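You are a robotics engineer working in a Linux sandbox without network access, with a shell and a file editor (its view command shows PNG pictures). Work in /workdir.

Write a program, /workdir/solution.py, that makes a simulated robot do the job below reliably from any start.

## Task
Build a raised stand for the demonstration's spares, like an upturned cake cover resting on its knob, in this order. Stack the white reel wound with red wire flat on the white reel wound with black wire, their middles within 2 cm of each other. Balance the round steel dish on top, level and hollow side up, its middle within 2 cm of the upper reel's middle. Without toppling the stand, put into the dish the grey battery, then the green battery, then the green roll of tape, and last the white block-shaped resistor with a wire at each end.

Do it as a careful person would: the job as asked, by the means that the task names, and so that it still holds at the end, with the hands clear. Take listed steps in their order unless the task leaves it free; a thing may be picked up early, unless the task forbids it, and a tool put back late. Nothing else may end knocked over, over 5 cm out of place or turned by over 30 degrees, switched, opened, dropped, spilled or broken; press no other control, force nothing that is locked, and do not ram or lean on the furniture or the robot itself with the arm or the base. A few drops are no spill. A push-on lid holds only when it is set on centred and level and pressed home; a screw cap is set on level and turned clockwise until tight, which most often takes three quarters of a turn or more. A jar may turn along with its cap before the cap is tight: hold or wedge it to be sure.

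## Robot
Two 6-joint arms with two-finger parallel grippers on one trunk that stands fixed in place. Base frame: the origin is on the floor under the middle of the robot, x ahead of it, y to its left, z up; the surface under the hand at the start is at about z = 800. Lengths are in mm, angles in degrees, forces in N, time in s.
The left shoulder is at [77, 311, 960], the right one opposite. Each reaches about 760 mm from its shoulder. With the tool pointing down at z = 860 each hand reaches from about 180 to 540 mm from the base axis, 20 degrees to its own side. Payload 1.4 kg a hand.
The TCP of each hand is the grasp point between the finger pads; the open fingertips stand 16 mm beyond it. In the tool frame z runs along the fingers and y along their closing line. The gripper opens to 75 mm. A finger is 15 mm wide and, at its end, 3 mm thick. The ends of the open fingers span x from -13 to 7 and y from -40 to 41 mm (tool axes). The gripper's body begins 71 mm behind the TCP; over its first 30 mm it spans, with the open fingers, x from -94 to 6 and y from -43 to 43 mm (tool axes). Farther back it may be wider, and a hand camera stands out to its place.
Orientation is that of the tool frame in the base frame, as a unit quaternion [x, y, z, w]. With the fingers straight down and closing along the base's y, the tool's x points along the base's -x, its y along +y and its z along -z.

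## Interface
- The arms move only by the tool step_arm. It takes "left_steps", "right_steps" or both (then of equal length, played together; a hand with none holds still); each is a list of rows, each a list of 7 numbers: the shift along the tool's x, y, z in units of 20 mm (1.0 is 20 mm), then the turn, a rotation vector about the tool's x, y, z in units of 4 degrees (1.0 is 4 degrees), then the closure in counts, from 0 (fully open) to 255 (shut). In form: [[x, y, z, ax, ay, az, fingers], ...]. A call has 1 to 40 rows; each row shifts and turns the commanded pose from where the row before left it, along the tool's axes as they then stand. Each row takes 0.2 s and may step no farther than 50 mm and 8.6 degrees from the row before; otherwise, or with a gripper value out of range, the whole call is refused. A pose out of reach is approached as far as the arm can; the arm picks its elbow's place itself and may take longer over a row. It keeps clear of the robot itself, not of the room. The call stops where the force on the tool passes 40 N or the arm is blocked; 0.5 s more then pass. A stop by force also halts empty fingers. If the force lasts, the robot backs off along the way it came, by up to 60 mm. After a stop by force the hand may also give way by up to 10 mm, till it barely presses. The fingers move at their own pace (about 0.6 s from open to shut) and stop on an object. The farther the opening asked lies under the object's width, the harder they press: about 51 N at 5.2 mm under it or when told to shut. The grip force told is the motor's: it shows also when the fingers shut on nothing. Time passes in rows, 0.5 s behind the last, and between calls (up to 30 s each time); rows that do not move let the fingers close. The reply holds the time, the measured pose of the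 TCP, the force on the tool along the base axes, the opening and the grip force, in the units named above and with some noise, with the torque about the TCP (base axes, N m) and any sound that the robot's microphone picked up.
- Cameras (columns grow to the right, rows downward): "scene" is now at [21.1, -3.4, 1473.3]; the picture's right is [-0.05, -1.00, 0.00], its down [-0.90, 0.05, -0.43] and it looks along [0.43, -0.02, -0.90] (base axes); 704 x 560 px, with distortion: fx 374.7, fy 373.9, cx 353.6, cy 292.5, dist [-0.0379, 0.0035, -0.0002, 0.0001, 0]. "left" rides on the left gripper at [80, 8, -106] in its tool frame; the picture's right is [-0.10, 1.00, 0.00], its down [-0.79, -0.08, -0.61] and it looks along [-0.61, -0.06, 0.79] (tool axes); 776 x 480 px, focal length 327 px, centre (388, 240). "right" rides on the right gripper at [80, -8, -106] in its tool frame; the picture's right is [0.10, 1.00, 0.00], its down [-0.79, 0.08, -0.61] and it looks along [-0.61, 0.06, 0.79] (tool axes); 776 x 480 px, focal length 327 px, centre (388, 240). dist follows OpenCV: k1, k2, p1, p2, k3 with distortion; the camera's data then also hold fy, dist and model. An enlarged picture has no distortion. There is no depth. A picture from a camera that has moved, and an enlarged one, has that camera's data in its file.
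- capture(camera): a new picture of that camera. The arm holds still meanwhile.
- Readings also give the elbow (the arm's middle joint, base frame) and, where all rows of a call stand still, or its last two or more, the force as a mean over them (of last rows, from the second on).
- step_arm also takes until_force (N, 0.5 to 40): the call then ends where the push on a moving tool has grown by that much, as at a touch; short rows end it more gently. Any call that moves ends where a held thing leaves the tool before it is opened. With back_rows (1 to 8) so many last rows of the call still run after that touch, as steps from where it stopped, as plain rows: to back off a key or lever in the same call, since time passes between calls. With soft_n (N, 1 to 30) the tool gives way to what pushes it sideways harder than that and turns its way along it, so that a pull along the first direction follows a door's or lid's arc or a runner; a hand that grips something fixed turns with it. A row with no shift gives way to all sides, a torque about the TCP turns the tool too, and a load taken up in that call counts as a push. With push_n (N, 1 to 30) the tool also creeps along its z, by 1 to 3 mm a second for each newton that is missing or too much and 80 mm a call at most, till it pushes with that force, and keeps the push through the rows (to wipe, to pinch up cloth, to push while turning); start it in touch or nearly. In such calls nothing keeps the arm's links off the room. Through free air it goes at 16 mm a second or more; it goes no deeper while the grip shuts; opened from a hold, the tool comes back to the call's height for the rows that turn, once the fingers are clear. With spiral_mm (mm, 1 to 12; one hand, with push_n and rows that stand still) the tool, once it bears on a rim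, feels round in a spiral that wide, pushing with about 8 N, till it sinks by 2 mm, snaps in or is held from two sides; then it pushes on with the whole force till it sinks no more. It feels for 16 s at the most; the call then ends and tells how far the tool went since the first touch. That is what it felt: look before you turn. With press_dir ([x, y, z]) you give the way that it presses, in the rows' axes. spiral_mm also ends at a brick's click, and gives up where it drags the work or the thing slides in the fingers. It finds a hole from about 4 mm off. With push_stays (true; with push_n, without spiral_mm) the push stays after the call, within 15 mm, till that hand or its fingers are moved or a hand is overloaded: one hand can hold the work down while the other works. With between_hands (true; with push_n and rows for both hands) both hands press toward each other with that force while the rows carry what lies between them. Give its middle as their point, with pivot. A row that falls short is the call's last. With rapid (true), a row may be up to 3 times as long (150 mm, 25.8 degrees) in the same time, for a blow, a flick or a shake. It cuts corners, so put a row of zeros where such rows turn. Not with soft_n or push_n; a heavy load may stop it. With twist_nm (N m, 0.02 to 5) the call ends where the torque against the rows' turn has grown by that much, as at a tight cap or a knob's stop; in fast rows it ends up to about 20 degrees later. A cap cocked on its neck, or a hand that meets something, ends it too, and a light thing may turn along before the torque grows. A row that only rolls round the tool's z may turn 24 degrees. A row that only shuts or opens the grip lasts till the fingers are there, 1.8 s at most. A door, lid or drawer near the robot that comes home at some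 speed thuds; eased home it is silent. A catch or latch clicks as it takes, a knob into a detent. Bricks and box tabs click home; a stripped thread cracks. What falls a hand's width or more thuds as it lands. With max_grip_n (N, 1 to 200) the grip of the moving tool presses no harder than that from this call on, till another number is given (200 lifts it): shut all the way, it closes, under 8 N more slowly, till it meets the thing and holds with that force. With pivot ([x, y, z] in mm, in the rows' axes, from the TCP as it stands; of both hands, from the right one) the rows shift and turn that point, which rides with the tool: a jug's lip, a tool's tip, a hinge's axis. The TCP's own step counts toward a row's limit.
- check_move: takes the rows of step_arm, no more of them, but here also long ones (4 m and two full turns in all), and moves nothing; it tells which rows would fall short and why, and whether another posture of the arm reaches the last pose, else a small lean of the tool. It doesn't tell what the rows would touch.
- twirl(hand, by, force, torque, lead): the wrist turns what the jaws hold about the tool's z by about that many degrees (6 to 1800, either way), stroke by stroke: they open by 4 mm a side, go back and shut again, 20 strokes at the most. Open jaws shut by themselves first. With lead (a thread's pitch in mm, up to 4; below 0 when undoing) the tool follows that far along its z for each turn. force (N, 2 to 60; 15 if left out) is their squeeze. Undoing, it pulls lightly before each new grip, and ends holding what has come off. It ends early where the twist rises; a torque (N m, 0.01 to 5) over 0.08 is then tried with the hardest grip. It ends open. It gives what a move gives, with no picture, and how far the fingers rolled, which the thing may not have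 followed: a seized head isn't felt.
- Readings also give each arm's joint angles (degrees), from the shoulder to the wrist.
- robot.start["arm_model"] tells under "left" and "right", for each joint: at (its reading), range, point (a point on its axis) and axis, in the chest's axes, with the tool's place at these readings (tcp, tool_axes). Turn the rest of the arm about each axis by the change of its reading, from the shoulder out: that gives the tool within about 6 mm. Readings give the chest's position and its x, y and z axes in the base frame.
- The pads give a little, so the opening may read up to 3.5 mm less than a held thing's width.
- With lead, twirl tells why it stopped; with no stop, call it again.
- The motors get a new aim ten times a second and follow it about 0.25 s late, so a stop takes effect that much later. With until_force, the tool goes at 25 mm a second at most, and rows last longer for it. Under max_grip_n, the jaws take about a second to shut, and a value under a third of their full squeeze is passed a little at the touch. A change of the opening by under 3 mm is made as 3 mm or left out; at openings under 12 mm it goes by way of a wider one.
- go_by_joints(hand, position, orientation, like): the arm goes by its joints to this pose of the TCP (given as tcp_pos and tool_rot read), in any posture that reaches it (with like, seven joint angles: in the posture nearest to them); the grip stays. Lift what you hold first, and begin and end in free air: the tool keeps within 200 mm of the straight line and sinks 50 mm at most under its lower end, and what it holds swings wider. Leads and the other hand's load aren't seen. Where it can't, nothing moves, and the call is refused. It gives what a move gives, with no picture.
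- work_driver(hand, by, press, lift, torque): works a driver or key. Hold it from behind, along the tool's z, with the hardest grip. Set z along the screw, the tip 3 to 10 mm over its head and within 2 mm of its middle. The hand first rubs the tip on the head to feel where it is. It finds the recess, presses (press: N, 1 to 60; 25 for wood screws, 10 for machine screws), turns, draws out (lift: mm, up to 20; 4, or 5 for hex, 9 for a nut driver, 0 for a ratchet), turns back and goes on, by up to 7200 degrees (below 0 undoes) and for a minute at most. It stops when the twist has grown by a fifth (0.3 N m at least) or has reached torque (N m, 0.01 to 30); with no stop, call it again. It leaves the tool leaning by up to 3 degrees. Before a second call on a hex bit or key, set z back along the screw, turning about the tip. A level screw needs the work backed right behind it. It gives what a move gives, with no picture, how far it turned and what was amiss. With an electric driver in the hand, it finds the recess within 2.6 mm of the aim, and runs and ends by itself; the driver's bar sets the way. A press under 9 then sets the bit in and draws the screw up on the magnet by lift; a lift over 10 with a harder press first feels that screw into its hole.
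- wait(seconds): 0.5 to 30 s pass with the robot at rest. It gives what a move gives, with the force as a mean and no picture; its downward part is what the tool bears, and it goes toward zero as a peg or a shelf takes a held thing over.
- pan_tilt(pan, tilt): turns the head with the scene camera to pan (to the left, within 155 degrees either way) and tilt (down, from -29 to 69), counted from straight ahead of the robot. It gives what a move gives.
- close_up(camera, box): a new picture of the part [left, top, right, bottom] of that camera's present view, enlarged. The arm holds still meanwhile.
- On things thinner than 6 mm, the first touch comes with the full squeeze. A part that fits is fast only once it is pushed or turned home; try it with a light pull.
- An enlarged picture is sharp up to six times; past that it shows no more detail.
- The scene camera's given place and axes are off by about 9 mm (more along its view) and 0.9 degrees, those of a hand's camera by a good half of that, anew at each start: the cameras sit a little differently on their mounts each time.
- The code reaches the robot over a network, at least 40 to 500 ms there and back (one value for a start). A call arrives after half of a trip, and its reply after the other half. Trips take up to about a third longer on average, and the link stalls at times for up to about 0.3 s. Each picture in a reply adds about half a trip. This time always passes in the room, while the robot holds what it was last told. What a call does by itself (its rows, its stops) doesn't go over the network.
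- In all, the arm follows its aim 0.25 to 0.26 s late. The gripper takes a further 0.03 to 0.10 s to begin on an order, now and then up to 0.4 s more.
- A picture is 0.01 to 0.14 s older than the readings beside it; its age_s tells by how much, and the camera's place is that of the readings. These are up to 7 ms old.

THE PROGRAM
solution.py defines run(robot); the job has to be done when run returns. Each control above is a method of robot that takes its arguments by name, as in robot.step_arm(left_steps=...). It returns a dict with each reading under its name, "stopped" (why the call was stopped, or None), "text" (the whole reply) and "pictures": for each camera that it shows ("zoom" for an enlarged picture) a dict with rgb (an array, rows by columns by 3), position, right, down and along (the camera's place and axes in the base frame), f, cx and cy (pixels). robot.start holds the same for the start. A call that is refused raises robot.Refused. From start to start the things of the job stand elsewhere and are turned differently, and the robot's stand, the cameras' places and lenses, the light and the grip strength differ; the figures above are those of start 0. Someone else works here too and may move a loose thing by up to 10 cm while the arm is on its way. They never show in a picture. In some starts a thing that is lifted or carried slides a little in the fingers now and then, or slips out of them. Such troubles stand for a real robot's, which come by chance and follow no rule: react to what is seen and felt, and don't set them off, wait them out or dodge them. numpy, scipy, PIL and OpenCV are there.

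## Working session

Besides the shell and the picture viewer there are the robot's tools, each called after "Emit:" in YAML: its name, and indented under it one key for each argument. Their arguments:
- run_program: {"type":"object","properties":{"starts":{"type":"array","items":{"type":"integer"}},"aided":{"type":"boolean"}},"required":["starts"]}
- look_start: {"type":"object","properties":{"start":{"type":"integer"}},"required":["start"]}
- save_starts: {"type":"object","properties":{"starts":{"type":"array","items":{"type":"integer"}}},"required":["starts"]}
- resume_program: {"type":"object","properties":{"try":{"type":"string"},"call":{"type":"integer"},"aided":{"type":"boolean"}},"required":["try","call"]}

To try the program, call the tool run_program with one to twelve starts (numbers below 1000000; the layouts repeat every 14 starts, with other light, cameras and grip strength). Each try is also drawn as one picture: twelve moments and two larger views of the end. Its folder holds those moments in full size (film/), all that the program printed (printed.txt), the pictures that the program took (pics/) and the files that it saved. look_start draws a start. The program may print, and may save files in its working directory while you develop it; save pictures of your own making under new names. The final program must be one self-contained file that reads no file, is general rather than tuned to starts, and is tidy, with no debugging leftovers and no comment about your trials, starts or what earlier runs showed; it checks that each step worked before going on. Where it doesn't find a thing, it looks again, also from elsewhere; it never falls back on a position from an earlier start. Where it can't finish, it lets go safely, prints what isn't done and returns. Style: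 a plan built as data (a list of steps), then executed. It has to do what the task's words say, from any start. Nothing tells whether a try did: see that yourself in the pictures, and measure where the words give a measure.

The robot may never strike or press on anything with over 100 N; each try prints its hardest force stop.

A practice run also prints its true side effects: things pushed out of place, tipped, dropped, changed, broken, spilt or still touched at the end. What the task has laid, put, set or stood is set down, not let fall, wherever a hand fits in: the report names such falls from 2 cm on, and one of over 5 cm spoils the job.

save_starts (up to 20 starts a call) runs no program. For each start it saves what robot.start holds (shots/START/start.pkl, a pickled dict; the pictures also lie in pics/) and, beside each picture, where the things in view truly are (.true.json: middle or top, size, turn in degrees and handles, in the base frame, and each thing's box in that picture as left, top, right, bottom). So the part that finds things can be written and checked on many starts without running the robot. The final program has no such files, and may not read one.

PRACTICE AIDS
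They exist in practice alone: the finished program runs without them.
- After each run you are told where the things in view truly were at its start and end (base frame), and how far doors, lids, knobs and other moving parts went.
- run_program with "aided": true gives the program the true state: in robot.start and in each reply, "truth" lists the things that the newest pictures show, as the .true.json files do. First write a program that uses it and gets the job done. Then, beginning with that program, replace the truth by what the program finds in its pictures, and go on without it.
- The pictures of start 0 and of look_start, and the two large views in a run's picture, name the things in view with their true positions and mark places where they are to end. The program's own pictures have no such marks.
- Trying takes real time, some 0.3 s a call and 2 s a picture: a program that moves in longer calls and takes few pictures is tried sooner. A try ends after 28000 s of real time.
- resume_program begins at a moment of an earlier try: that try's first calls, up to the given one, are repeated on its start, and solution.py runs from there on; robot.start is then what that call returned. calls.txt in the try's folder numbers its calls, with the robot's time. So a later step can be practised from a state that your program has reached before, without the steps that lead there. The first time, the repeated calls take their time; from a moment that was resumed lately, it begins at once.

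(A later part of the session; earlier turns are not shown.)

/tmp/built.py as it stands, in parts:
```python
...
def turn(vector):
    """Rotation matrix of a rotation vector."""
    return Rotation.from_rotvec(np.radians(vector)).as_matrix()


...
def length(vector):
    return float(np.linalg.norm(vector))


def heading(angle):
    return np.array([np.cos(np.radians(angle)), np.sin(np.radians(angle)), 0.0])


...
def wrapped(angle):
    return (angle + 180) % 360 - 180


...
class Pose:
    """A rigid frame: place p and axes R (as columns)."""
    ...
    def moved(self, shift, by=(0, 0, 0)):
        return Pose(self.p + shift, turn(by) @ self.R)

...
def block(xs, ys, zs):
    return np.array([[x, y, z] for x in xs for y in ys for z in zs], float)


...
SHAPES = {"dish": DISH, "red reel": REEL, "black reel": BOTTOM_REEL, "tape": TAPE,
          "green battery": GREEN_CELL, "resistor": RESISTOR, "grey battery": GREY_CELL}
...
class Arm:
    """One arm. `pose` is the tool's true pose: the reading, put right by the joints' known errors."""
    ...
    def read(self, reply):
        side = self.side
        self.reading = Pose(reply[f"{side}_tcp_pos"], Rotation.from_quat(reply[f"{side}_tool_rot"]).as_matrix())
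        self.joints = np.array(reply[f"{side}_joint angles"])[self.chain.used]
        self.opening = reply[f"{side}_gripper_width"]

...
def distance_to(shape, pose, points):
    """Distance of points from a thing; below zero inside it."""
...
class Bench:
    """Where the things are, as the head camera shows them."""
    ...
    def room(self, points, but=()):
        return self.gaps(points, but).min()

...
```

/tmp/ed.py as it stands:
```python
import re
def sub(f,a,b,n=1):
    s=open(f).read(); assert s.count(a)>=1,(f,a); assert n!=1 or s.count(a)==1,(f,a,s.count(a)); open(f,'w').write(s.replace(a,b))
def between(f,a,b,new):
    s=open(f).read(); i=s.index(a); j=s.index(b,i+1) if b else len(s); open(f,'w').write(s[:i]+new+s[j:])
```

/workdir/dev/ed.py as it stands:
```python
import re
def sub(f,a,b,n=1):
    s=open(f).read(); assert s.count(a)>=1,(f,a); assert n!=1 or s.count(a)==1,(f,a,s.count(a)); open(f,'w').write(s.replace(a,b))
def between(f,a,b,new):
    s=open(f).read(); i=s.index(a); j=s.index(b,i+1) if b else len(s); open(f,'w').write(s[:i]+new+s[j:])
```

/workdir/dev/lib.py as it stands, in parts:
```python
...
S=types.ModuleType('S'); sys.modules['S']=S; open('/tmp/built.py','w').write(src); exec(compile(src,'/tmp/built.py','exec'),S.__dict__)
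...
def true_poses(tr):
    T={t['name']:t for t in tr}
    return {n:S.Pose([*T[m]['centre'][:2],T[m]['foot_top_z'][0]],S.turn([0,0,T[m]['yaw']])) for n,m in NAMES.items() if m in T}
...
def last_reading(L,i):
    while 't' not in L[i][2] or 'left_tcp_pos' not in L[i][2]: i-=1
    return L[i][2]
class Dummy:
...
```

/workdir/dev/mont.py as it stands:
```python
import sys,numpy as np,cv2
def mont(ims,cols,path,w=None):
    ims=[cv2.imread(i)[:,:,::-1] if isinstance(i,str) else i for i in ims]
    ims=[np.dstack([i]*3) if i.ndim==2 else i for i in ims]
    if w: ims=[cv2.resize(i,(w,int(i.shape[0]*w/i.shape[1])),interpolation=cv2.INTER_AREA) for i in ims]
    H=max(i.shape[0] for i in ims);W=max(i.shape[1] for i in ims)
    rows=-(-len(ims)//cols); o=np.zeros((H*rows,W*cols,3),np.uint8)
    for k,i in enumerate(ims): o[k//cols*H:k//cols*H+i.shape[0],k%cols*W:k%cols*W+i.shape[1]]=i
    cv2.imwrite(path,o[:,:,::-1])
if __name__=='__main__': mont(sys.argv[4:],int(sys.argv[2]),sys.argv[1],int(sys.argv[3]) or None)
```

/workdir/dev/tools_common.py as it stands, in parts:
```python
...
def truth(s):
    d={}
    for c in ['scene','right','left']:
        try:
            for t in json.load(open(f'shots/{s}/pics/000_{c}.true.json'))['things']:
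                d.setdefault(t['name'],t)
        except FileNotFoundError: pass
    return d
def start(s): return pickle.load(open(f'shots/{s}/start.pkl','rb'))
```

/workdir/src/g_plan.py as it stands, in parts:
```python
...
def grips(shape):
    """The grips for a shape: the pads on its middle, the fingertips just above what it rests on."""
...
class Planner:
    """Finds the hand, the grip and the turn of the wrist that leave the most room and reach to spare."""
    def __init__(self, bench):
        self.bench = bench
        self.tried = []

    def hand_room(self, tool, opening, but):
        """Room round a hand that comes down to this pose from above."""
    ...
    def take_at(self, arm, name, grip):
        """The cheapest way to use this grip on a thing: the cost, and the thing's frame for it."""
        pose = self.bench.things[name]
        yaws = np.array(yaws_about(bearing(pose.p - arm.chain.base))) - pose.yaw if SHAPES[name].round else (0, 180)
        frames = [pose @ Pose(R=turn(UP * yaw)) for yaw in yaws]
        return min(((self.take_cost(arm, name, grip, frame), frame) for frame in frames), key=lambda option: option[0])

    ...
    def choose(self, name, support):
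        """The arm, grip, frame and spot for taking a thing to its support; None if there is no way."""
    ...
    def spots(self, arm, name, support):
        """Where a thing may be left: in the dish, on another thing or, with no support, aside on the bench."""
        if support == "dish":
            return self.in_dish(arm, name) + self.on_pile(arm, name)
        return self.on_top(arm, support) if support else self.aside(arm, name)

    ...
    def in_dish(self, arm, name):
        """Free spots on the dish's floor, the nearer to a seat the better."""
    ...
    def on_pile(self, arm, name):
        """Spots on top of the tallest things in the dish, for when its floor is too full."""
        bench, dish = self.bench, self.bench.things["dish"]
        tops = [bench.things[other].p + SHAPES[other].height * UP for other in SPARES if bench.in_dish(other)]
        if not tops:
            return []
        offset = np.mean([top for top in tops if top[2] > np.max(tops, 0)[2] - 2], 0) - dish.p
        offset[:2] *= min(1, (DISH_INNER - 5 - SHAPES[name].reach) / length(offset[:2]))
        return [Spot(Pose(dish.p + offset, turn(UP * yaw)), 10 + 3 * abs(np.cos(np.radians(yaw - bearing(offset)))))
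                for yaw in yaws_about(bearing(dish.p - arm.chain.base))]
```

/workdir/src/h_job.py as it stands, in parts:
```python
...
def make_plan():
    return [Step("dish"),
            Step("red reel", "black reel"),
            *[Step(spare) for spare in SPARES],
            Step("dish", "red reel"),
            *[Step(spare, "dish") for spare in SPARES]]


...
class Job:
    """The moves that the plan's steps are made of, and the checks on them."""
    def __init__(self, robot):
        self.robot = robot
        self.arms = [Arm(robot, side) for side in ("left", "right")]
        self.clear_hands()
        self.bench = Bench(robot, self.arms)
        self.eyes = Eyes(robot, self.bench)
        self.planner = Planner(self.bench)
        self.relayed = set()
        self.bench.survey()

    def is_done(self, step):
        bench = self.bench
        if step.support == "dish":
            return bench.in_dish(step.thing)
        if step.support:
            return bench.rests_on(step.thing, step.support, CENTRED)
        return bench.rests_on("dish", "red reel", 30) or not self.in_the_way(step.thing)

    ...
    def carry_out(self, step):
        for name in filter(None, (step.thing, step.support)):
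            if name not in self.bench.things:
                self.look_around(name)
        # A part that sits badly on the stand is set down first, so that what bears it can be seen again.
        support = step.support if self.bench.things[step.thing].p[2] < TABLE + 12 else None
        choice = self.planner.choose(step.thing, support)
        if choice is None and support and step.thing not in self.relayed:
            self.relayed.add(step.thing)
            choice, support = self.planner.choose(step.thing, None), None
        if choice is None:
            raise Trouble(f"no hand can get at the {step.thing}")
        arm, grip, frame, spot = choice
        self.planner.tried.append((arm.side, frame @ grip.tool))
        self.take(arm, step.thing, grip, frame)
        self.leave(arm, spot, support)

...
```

View /workdir/runs/022_start100/film.png

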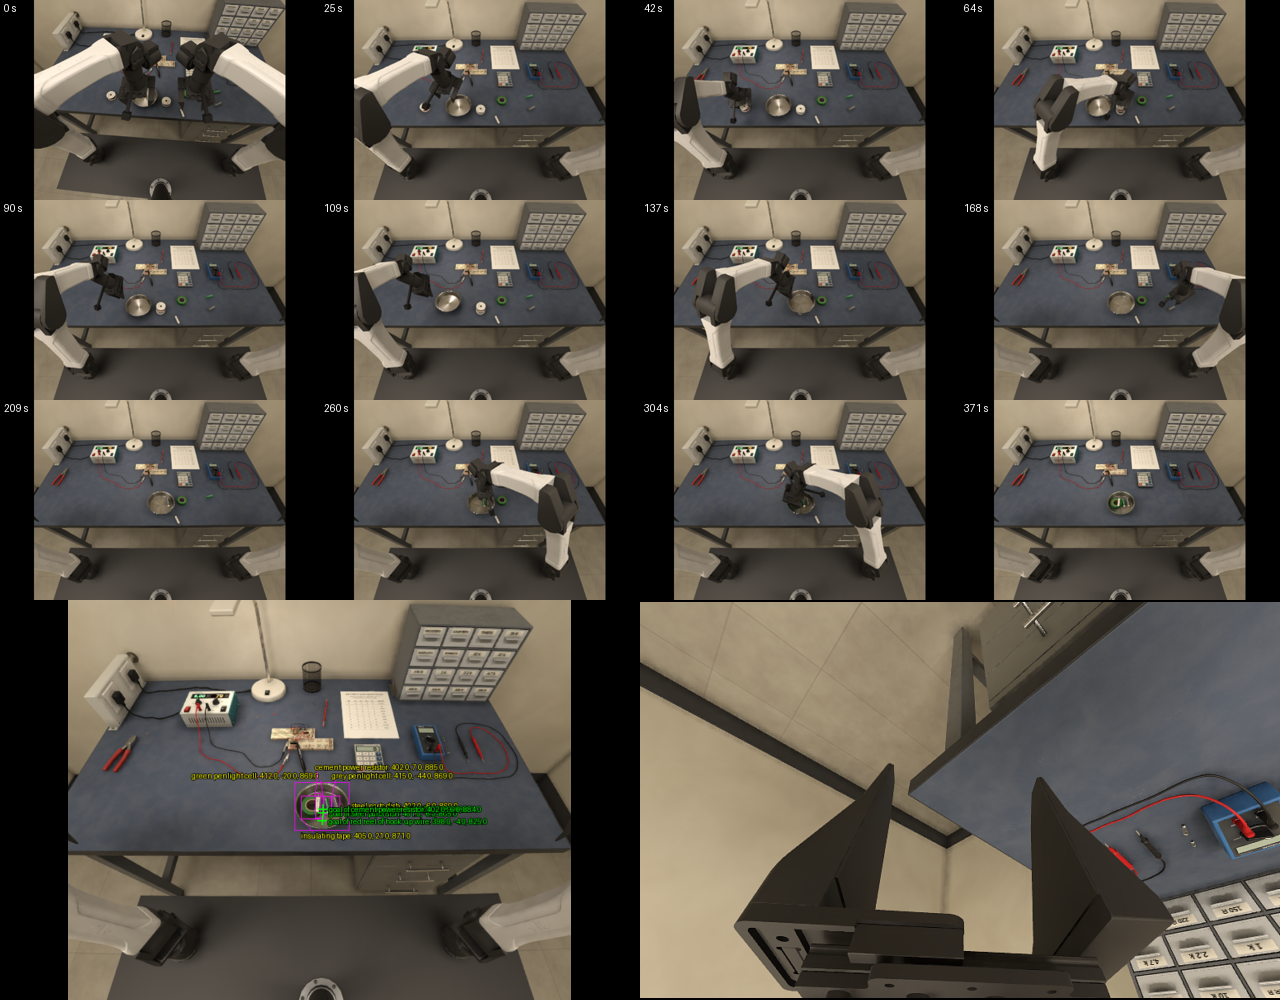

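```bash
cd /workdir && grep -n -B8 -A14 STOPPED runs/022_start104/printed.txt | cut -c1-190; cat > /tmp/t.py <<'E'
from lib import *
for run in ('runs/022_start104','runs/021_start29'):
    L=pickle.load(open(run+'/log.pkl','rb'))
    for i,(c,a,r) in enumerate(L):
        if isinstance(r,dict) and r.get('stopped') and 'right' in r['stopped']:
            print(run,i,c,np.round(a['right_steps'],2)); print(r['text'][:600]); p=last_reading(L,i-1); print(p['right_tcp_pos'],p['right_gripper_width'],p['right_grip_force'])
E
./py /tmp/t.py
```

```text
80-[229 280s]   grip right (20,) 19.8 moved [ 0.2 -0.2 -0.8] 
81-[240 288s] SURVEY 0.9s
82-[240 288s]   map green battery [ 414.1 -109.6  869. ] yaw 0 tilt 0.0 
83-[240 288s] CHOOSE ('tape', 'dish') ('right', 'yaw 104 lean 34 side -0', 'room 17') 0.5s
84-[242 298s]   sight right tape fix [ 4.   1.2  3.  -0.8 -0.4 -0.2] [resis:1.0 tape:1.0]
85-[245 301s]   sight right tape fix [-0.3  1.2  1.3 -0.1  0.1 -0.1] [tape:1.0 resis:1.0]
86-[248 304s]   sight right tape fix [ 0.2 -0.   0.5 -0.  -0.1  0. ] [tape:1.0 resis:1.0]
87-[250 308s]   grip right (0,) 59.3 moved [0.3 0.8 0.2] 
88:[251 311s] STOPPED stopped in row 6 (right hand): the held thing left the tool; the commanded pose is now the measured one
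89-Trying to put the tape into the dish: the right arm stopped: stopped in row 6 (right hand): the held thing left the tool; the commanded pose is now the measured one
90-[261 321s] SURVEY 0.8s
91-[261 321s]   map tape [ 463.1 -201.1  809.5] yaw 104 tilt 0.0 
92-[261 321s] CHOOSE ('tape', 'dish') ('right', 'yaw 104 lean 34 side -0', 'room 16') 0.4s
93-[263 331s]   sight right tape fix [ 0.7 -0.6 -1.4 -0.2 -0.1  0. ] [tape:1.0 resis:1.0]
94-[266 334s]   sight right tape fix [-0.5 -0.1  0.9  0.   0.   0.1] [tape:1.0 resis:1.0]
95-[269 337s]   sight right tape fix [ 0.1 -0.1  0.7  0.1  0.1  0. ] [tape:1.0 resis:1.0]
96-[272 342s]   grip right (0,) 59.3 moved [ 1.   1.1 -0.2] 
97-[274 344s]   sight right None fix [ 0.7 -0.1 -0.7 -0.1 -0.2 -0. ] [resis:1.0] load 0.99 d[ 0.5  0.1 -0.6 -0.2  0.   0. ] at [ 460.9 -201.6  830.4] tilt 1.3 
98-[274 344s] LEAVE tape dish [ 6.1 25.5 23.5] yaw 60 lean 34 side -0 wall 12 room 4
99-[276 348s]   sight right dish fix [-4.1 -5.6 -9.5 -0.9  1.1  0. ] [dish:0.9] load 1.00 d[-0.1 -0.   0.1  0.1  0.   0. ] at [405.8 -76.7 922.9] tilt 2.4 
100-[279 351s]   sight right dish fix [ 0.1 -0.4  0.6  0.1 -0.1 -0. ] [dish:0.8] load 1.00 d[ 0.   0.  -0.1 -0.  -0.  -0. ] at [410.8 -68.7 912.1] tilt 0.5 
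101-[284 356s]   sight right dish fix [-0.1 -0.1  1.   0.  -0.  -0. ] [dish:0.9] load 0.99 d[ 0.1 -0.  -0.1  0.   0.1  0.1] at [411.9 -67.8 889.7] tilt 0.4 
102-[288 360s]   sight right dish fix [-0.3  0.5  0.1  0.2  0.3  0. ] [dish:0.7] load 0.87 d[-0.3  0.1  0.3 -0.  -0.3 -0.2] at [411.3 -66.3 879.9] tilt 0.7 
runs/022_start104 298 step_arm [[ -0.13  -0.01  -0.18   0.     0.01  -0.01 255.  ]
 [ -0.25  -0.02  -0.35   0.01   0.01  -0.02 255.  ]
 [ -0.25  -0.02  -0.36   0.01   0.01  -0.02 255.  ]
 [ -0.25  -0.02  -0.36   0.01   0.01  -0.02 255.  ]
 [ -0.13  -0.01  -0.18   0.     0.01  -0.01 255.  ]
 [  0.     0.     0.     0.     0.     0.   255.  ]]Traceback (most recent call last):
  File "/tmp/t.py", line 6, in <module>
    print(run,i,c,np.round(a['right_steps'],2)); print(r['text'][:600]); p=last_reading(L,i-1); print(p['right_tcp_pos'],p['right_gripper_width'],p['right_grip_force'])
                                                       ~^^^^^^^^
KeyError: 'text'
```

```bash
cd /workdir && cat > /tmp/t.py <<'E'
from lib import *
import re
for run in sorted(glob.glob('runs/0[12]*')):
    if not os.path.exists(run+'/log.pkl'): continue
    txt=open(run+'/printed.txt').read()
    m=re.findall(r"Trying.*: the (.*) isn't where it was",txt)
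    if not m: continue
    try: L=pickle.load(open(run+'/log.pkl','rb'))
    except Exception: continue
    maps=[r['things'] for c,a,r in L if c=='map']
    for a,b in zip(maps,maps[1:]):
        for n in set(m):
            if n in a and n in b and b[n][0][2]<801 and a[n][0][2]<801 and 15<np.linalg.norm(a[n][0]-b[n][0])<125:
                sh=S.SHAPES[n]; pts=S.Pose(*b[n])(sh.skin)
                gaps={o:round(min(np.hypot(*(pts-p[0])[:,:2].T))-S.SHAPES[o].reach) if S.SHAPES[o].round else round(S.distance_to(S.SHAPES[o],S.Pose(*p),pts).min()) for o,p in b.items() if o!=n}
                o=min(gaps,key=gaps.get)
                print(run[5:],n,np.round(b[n][0]-a[n][0])[:2],round(np.linalg.norm(a[n][0]-b[n][0])),'nearest',o,gaps[o],'dish',gaps.get('dish'),'dyaw',round(S.wrapped(S.Pose(*b[n]).yaw-S.Pose(*a[n]).yaw)))
E
./py /tmp/t.py
```

```text
010_start4 grey battery [ 21. -92.] 94 nearest tape 44 dish 267 dyaw -6
011_start5 red reel [36. 75.] 83 nearest dish 130 dish 130 dyaw 0
012_start11 red reel [19. 49.] 52 nearest dish 125 dish 125 dyaw 0
012_start12 tape [21. 49.] 53 nearest dish 88 dish 88 dyaw 0
012_start19 red reel [54. 64.] 84 nearest dish 121 dish 121 dyaw 0
012_start9 dish [62. 69.] 93 nearest black reel 128 dish None dyaw 0
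020_start21 green battery [67. 34.] 75 nearest tape 60 dish 164 dyaw 5
020_start23 green battery [ 59. -32.] 67 nearest tape 63 dish 134 dyaw -25
021_start29 red reel [-7. 88.] 88 nearest dish 169 dish 169 dyaw 0
021_start32 red reel [64. -1.] 64 nearest dish 65 dish 65 dyaw 0
022_start100 dish [27. 66.] 71 nearest black reel 99 dish None dyaw 0
022_start103 grey battery [ 5. 65.] 65 nearest resistor 13 dish 46 dyaw 8
022_start105 dish [-40.  44.] 59 nearest resistor 19 dish None dyaw 0
022_start108 dish [ 56. -32.] 65 nearest black reel 7 dish None dyaw 0
```

```bash
cd /workdir && cat > /tmp/e.py <<'E'
from ed import *
f='src/h_job.py'
sub(f,'''        if choice is None and support and step.thing not in self.relayed:
            self.relayed.add(step.thing)
''','''        if choice is None and support and step.thing not in self.planner.relayed:
            self.planner.relayed.add(step.thing)
''')
sub(f,'''        self.relayed = set()
''','')
f='src/g_plan.py'
sub(f,'''        self.tried = []
''','''        self.tried = []
        self.relayed = set()
''')
sub(f,'''            return self.in_dish(arm, name) + self.on_pile(arm, name)''','''            return self.in_dish(arm, name) + (self.on_pile(arm, name) if name in self.relayed else [])''')
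sub(f,'''"""Spots on top of the tallest things in the dish, for when its floor is too full."""''','''"""Spots on top of the tallest things in the dish, for when no grip finds room on its floor."""''')
E
./py /tmp/e.py && cat > dev/moved_test.py <<'E'
from lib import *
from tools_common import *
import time
rng=np.random.default_rng(int(sys.argv[1])); N=int(sys.argv[2]); res=[]
for s in map(int,sys.argv[3:]):
    st=start(s); arms=[S.Arm(Dummy(st),side) for side in('left','right')]
    b=S.Bench.__new__(S.Bench); b.arms=arms; b.things=true_poses(truth(s).values()); b.clutter=np.zeros((0,2)); b.carried=set()
    g=S.block(np.arange(330,520,5),np.arange(-450,450,5),(0,))[:,:2]; b.bare=g
    P=S.Planner(b); job=S.Job.__new__(S.Job); job.bench=b; job.planner=P; job.arms=arms
    for step in S.make_plan():
        n=step.thing
        if n not in b.things or job.is_done(step): continue
        home=b.things[n]
        if step.support:
          for k in range(N):
            p=home.moved(rng.uniform(50,100)*S.heading(rng.uniform(0,360))); pts=p(S.SHAPES[n].skin)
            if b.room(pts,[n])<7 or pts[:,0].min()<290: continue
            under=np.hypot(*(pts-b.things['dish'].p)[:,:2].T).min()-75 if n!='dish' else 99
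            b.things[n]=p
            ok=min(P.take_at(arm,n,g)[0] for arm in arms for g in S.grips(S.SHAPES[n]))<np.inf
            res.append((n,under,ok))
            if not ok: print(s,n,p.p[:2],f'yaw {p.yaw:.0f} rim gap {under:.0f} centre {S.length((p.p-b.things["dish"].p)[:2]):.0f} room {b.room(pts,[n,"dish"]):.0f}',flush=True)
          b.things[n]=home
        c=P.choose(n,step.support)
        if not c: print('   NONE',s,step); continue
        spot=c[3]; mid=spot(S.SHAPES[n].height/2*S.UP)
        b.things[n]=S.Pose(mid-S.SHAPES[n].height/2*S.UP,S.turn([0,0,spot.yaw]))
for n in S.SHAPES:
    r=[x for x in res if x[0]==n]
    if r: print(n,len(r),'fail',sum(not x[2] for x in r),'fail outside rim',sum(not x[2] for x in r if x[1]>5))
E
(./py dev/moved_test.py 1 30 1 2 3 4 5 6 7 > /tmp/m1.txt &  ./py dev/moved_test.py 2 30 8 9 10 11 12 13 14 > /tmp/m2.txt; wait); cat /tmp/m1.txt /tmp/m2.txt
```

```text
1 grey battery [ 539.21 -221.56] yaw 80 rim gap 122 centre 220 room 11
1 resistor [ 431.27 -143.41] yaw 24 rim gap 26 centre 113 room 74
1 resistor [ 384.24 -128.86] yaw 24 rim gap 6 centre 109 room 54
1 resistor [ 406.02 -112.57] yaw 24 rim gap -8 centre 86 room 40
2 tape [441.7  -67.36] yaw -168 rim gap -29 centre 77 room 19
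2 tape [488.97 -56.45] yaw -168 rim gap -1 centre 105 room 47
2 resistor [ 400.11 -102.74] yaw 19 rim gap 14 centre 99 room 62
2 resistor [417.57 -50.88] yaw 19 rim gap -29 centre 51 room 19
2 resistor [383.45 -88.41] yaw 19 rim gap -3 centre 86 room 45
2 resistor [385.03 -73.48] yaw 19 rim gap -17 centre 71 room 31
   NONE 2 put the resistor into the dish
3 resistor [382.49 -38.99] yaw -133 rim gap -27 centre 92 room 21
3 resistor [482.56 -42.81] yaw -133 rim gap 6 centre 90 room 54
3 resistor [361.93  -1.89] yaw -133 rim gap -29 centre 85 room 19
3 resistor [366.53 -16.11] yaw -133 rim gap -30 centre 88 room 18
3 resistor [453.73 -75.16] yaw -133 rim gap 15 centre 111 room 63
3 resistor [404.98 -35.03] yaw -133 rim gap -38 centre 77 room 10
3 resistor [379.43 -30.06] yaw -133 rim gap -32 centre 88 room 16
3 resistor [479.08 -65.95] yaw -133 rim gap 21 centre 109 room 69
4 grey battery [ 443.22 -143.15] yaw 9 rim gap -7 centre 79 room 40
4 grey battery [ 462.43 -154.84] yaw 9 rim gap 10 centre 99 room 18
4 grey battery [ 444.13 -174.54] yaw 9 rim gap 24 centre 108 room 29
4 grey battery [ 390.18 -158.16] yaw 9 rim gap -0 centre 87 room 48
4 tape [ 514.03 -126.24] yaw 0 rim gap 15 centre 120 room 63
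4 tape [ 469.34 -135.29] yaw 0 rim gap -17 centre 89 room 31
4 tape [537.48 -86.75] yaw 0 rim gap 26 centre 132 room 74
4 resistor [ 340.32 -156.31] yaw -39 rim gap 26 centre 106 room 74
4 resistor [ 416.46 -187.11] yaw -39 rim gap 14 centre 115 room 62
4 resistor [ 363.16 -166.05] yaw -39 rim gap 19 centre 102 room 67
4 resistor [ 339.68 -175.33] yaw -39 rim gap 41 centre 122 room 89
4 resistor [ 422.3  -207.34] yaw -39 rim gap 33 centre 135 room 81
5 tape [ 469.23 -101.2 ] yaw -120 rim gap -33 centre 73 room 15
5 tape [500.15 -97.68] yaw -120 rim gap -6 centre 100 room 42
5 tape [ 486.74 -116.24] yaw -120 rim gap -10 centre 96 room 38
5 resistor [ 323.81 -112.02] yaw -115 rim gap -12 centre 95 room 36
6 grey battery [ 415.57 -352.16] yaw -150 rim gap 169 centre 260 room 11
6 tape [ 459.66 -136.93] yaw -4 rim gap -22 centre 84 room 26
6 tape [ 405.41 -156.73] yaw -4 rim gap -40 centre 65 room 8
6 tape [ 475.31 -118.93] yaw -4 rim gap -14 centre 92 room 34
6 tape [ 463.23 -130.32] yaw -4 rim gap -21 centre 84 room 27
6 tape [ 444.79 -125.03] yaw -4 rim gap -40 centre 66 room 8
6 tape [ 422.44 -151.91] yaw -4 rim gap -38 centre 68 room 10
6 tape [ 476.58 -136.21] yaw -4 rim gap -7 centre 99 room 41
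6 tape [ 361.86 -157.56] yaw -4 rim gap -38 centre 68 room 10
6 tape [ 460.46 -113.16] yaw -4 rim gap -30 centre 76 room 18
6 resistor [ 350.95 -196.66] yaw 9 rim gap 20 centre 109 room 68
6 resistor [ 354.68 -173.21] yaw 9 rim gap -4 centre 86 room 44
6 resistor [ 363.28 -186.05] yaw 9 rim gap 8 centre 95 room 56
6 resistor [ 385.32 -203.04] yaw 9 rim gap 27 centre 109 room 75
6 resistor [ 399.87 -207.84] yaw 9 rim gap 34 centre 115 room 82
6 resistor [ 368.59 -193.14] yaw 9 rim gap 15 centre 101 room 63
7 tape [423.76 -64.76] yaw 154 rim gap -21 centre 85 room 27
7 tape [480.43 -39.2 ] yaw 154 rim gap -2 centre 104 room 46
7 tape [435.57 -57.41] yaw 154 rim gap -22 centre 84 room 26
7 tape [422.1  -66.64] yaw 154 rim gap -20 centre 86 room 28
dish 125 fail 0 fail outside rim 0
red reel 184 fail 0 fail outside rim 0
tape 187 fail 21 fail outside rim 2
green battery 169 fail 0 fail outside rim 0
resistor 118 fail 27 fail outside rim 16
grey battery 143 fail 6 fail outside rim 4
8 grey battery [ 495.65 -201.15] yaw 163 rim gap 102 centre 200 room 8
8 grey battery [ 404.26 -130.86] yaw 163 rim gap 19 centre 106 room 53
8 grey battery [ 406.2  -133.57] yaw 163 rim gap 21 centre 109 room 50
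8 grey battery [ 390.03 -129.98] yaw 163 rim gap 22 centre 106 room 67
8 grey battery [ 363.29 -280.66] yaw 163 rim gap 174 centre 259 room 8
8 tape [452.42 -90.74] yaw -126 rim gap -23 centre 83 room 25
9 tape [552.11 -96.19] yaw 174 rim gap 6 centre 112 room 54
9 tape [562.05 -95.26] yaw 174 rim gap 14 centre 120 room 62
9 tape [418.07 -91.23] yaw 174 rim gap -36 centre 70 room 12
9 tape [414.75 -91.08] yaw 174 rim gap -34 centre 72 room 14
9 tape [528.6  -76.29] yaw 174 rim gap -24 centre 81 room 24
9 tape [534.8  -77.29] yaw 174 rim gap -18 centre 87 room 30
9 resistor [ 401.15 -124.17] yaw -35 rim gap 27 centre 107 room 75
9 resistor [382.67 -54.84] yaw -35 rim gap -14 centre 79 room 34
9 resistor [414.83 -75.42] yaw -35 rim gap -21 centre 61 room 27
9 resistor [ 420.7  -148.37] yaw -35 rim gap 36 centre 121 room 84
9 resistor [368.49 -48.86] yaw -35 rim gap -8 centre 92 room 40
9 resistor [ 377.36 -101.21] yaw -35 rim gap 22 centre 106 room 70
9 resistor [ 421.99 -151.41] yaw -35 rim gap 38 centre 123 room 86
9 resistor [364.58 -83.67] yaw -35 rim gap 18 centre 107 room 66
9 resistor [ 386.15 -116.86] yaw -35 rim gap 30 centre 110 room 78
9 resistor [416.82 -85.73] yaw -35 rim gap -13 centre 67 room 35
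9 resistor [358.87 -85.28] yaw -35 rim gap 24 centre 112 room 72
10 green battery [387.82 -65.62] yaw -54 rim gap 5 centre 99 room 53
10 green battery [416.45 -56.15] yaw -54 rim gap -13 centre 85 room 32
10 green battery [396.05 -82.66] yaw -54 rim gap 17 centre 114 room 45
10 green battery [371.93 -79.31] yaw -54 rim gap 25 centre 117 room 69
10 green battery [409.92 -72.5 ] yaw -54 rim gap 4 centre 102 room 32
10 green battery [377.66 -54.84] yaw -54 rim gap 2 centre 93 room 50
10 green battery [425.63 -76.42] yaw -54 rim gap 6 centre 106 room 16
10 tape [497.8  -34.79] yaw 58 rim gap -3 centre 103 room 45
10 tape [507.07 -38.47] yaw 58 rim gap 7 centre 113 room 55
10 tape [513.91 -37.74] yaw 58 rim gap 12 centre 118 room 60
10 tape [509.32 -15.63] yaw 58 rim gap -3 centre 103 room 45
11 tape [473.77  18.44] yaw -158 rim gap -19 centre 87 room 29
11 tape [475.75 -28.89] yaw -158 rim gap -13 centre 93 room 35
11 tape [461.09 -47.65] yaw -158 rim gap -17 centre 89 room 31
11 resistor [420.82 -71.53] yaw 41 rim gap -2 centre 81 room 46
11 resistor [335.81 -67.8 ] yaw 41 rim gap -30 centre 88 room 18
11 resistor [361.15 -82.76] yaw 41 rim gap -18 centre 90 room 30
12 green battery [ 315.74 -220.75] yaw 46 rim gap 78 centre 178 room 15
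12 green battery [ 320.56 -130.12] yaw 46 rim gap -9 centre 92 room 39
12 green battery [ 389.44 -120.24] yaw 46 rim gap -16 centre 74 room 32
12 green battery [379.92 -94.97] yaw 46 rim gap -41 centre 47 room 7
12 green battery [ 424.39 -124.7 ] yaw 46 rim gap 12 centre 95 room 60
12 green battery [ 412.46 -145.93] yaw 46 rim gap 19 centre 107 room 67
12 green battery [ 420.74 -114.37] yaw 46 rim gap 2 centre 84 room 50
12 green battery [ 343.34 -126.92] yaw 46 rim gap -20 centre 80 room 28
12 green battery [ 397.02 -113.66] yaw 46 rim gap -15 centre 71 room 33
13 grey battery [ 587.73 -161.63] yaw -26 rim gap 74 centre 175 room 44
13 resistor [ 448.51 -103.9 ] yaw 25 rim gap -12 centre 89 room 36
13 resistor [420.26 -79.03] yaw 25 rim gap -31 centre 85 room 17
13 resistor [ 427.8 -100.8] yaw 25 rim gap -14 centre 96 room 34
14 grey battery [ 608.86 -294.83] yaw -90 rim gap 239 centre 339 room 141
14 grey battery [ 613.57 -233.64] yaw -90 rim gap 189 centre 289 room 98
14 grey battery [ 614.62 -195.64] yaw -90 rim gap 160 centre 259 room 79
14 grey battery [ 602.27 -238.19] yaw -90 rim gap 187 centre 287 room 93
14 grey battery [ 640.12 -283.66] yaw -90 rim gap 245 centre 345 room 152
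14 grey battery [ 618.81 -276.52] yaw -90 rim gap 228 centre 328 room 133
14 grey battery [ 622.66 -249.14] yaw -90 rim gap 207 centre 307 room 115
14 grey battery [ 611.32 -208.96] yaw -90 rim gap 168 centre 267 room 82
14 grey battery [ 604.81 -195.27] yaw -90 rim gap 153 centre 252 room 70
14 grey battery [ 636.56 -271.71] yaw -90 rim gap 234 centre 333 room 141
14 tape [494.42 -62.78] yaw -50 rim gap -25 centre 81 room 23
14 tape [431.05 -72.82] yaw -50 rim gap -23 centre 83 room 25
14 tape [462.85 -62.91] yaw -50 rim gap -35 centre 70 room 13
14 tape [518.57 -35.88] yaw -50 rim gap -28 centre 78 room 20
14 tape [460.81 -69.94] yaw -50 rim gap -29 centre 77 room 19
14 tape [465.54 -59.92] yaw -50 rim gap -38 centre 68 room 10
14 tape [533.55 -59.5 ] yaw -50 rim gap -2 centre 104 room 46
dish 124 fail 0 fail outside rim 0
red reel 184 fail 0 fail outside rim 0
tape 199 fail 21 fail outside rim 4
green battery 157 fail 16 fail outside rim 6
resistor 139 fail 17 fail outside rim 7
grey battery 153 fail 16 fail outside rim 16
```

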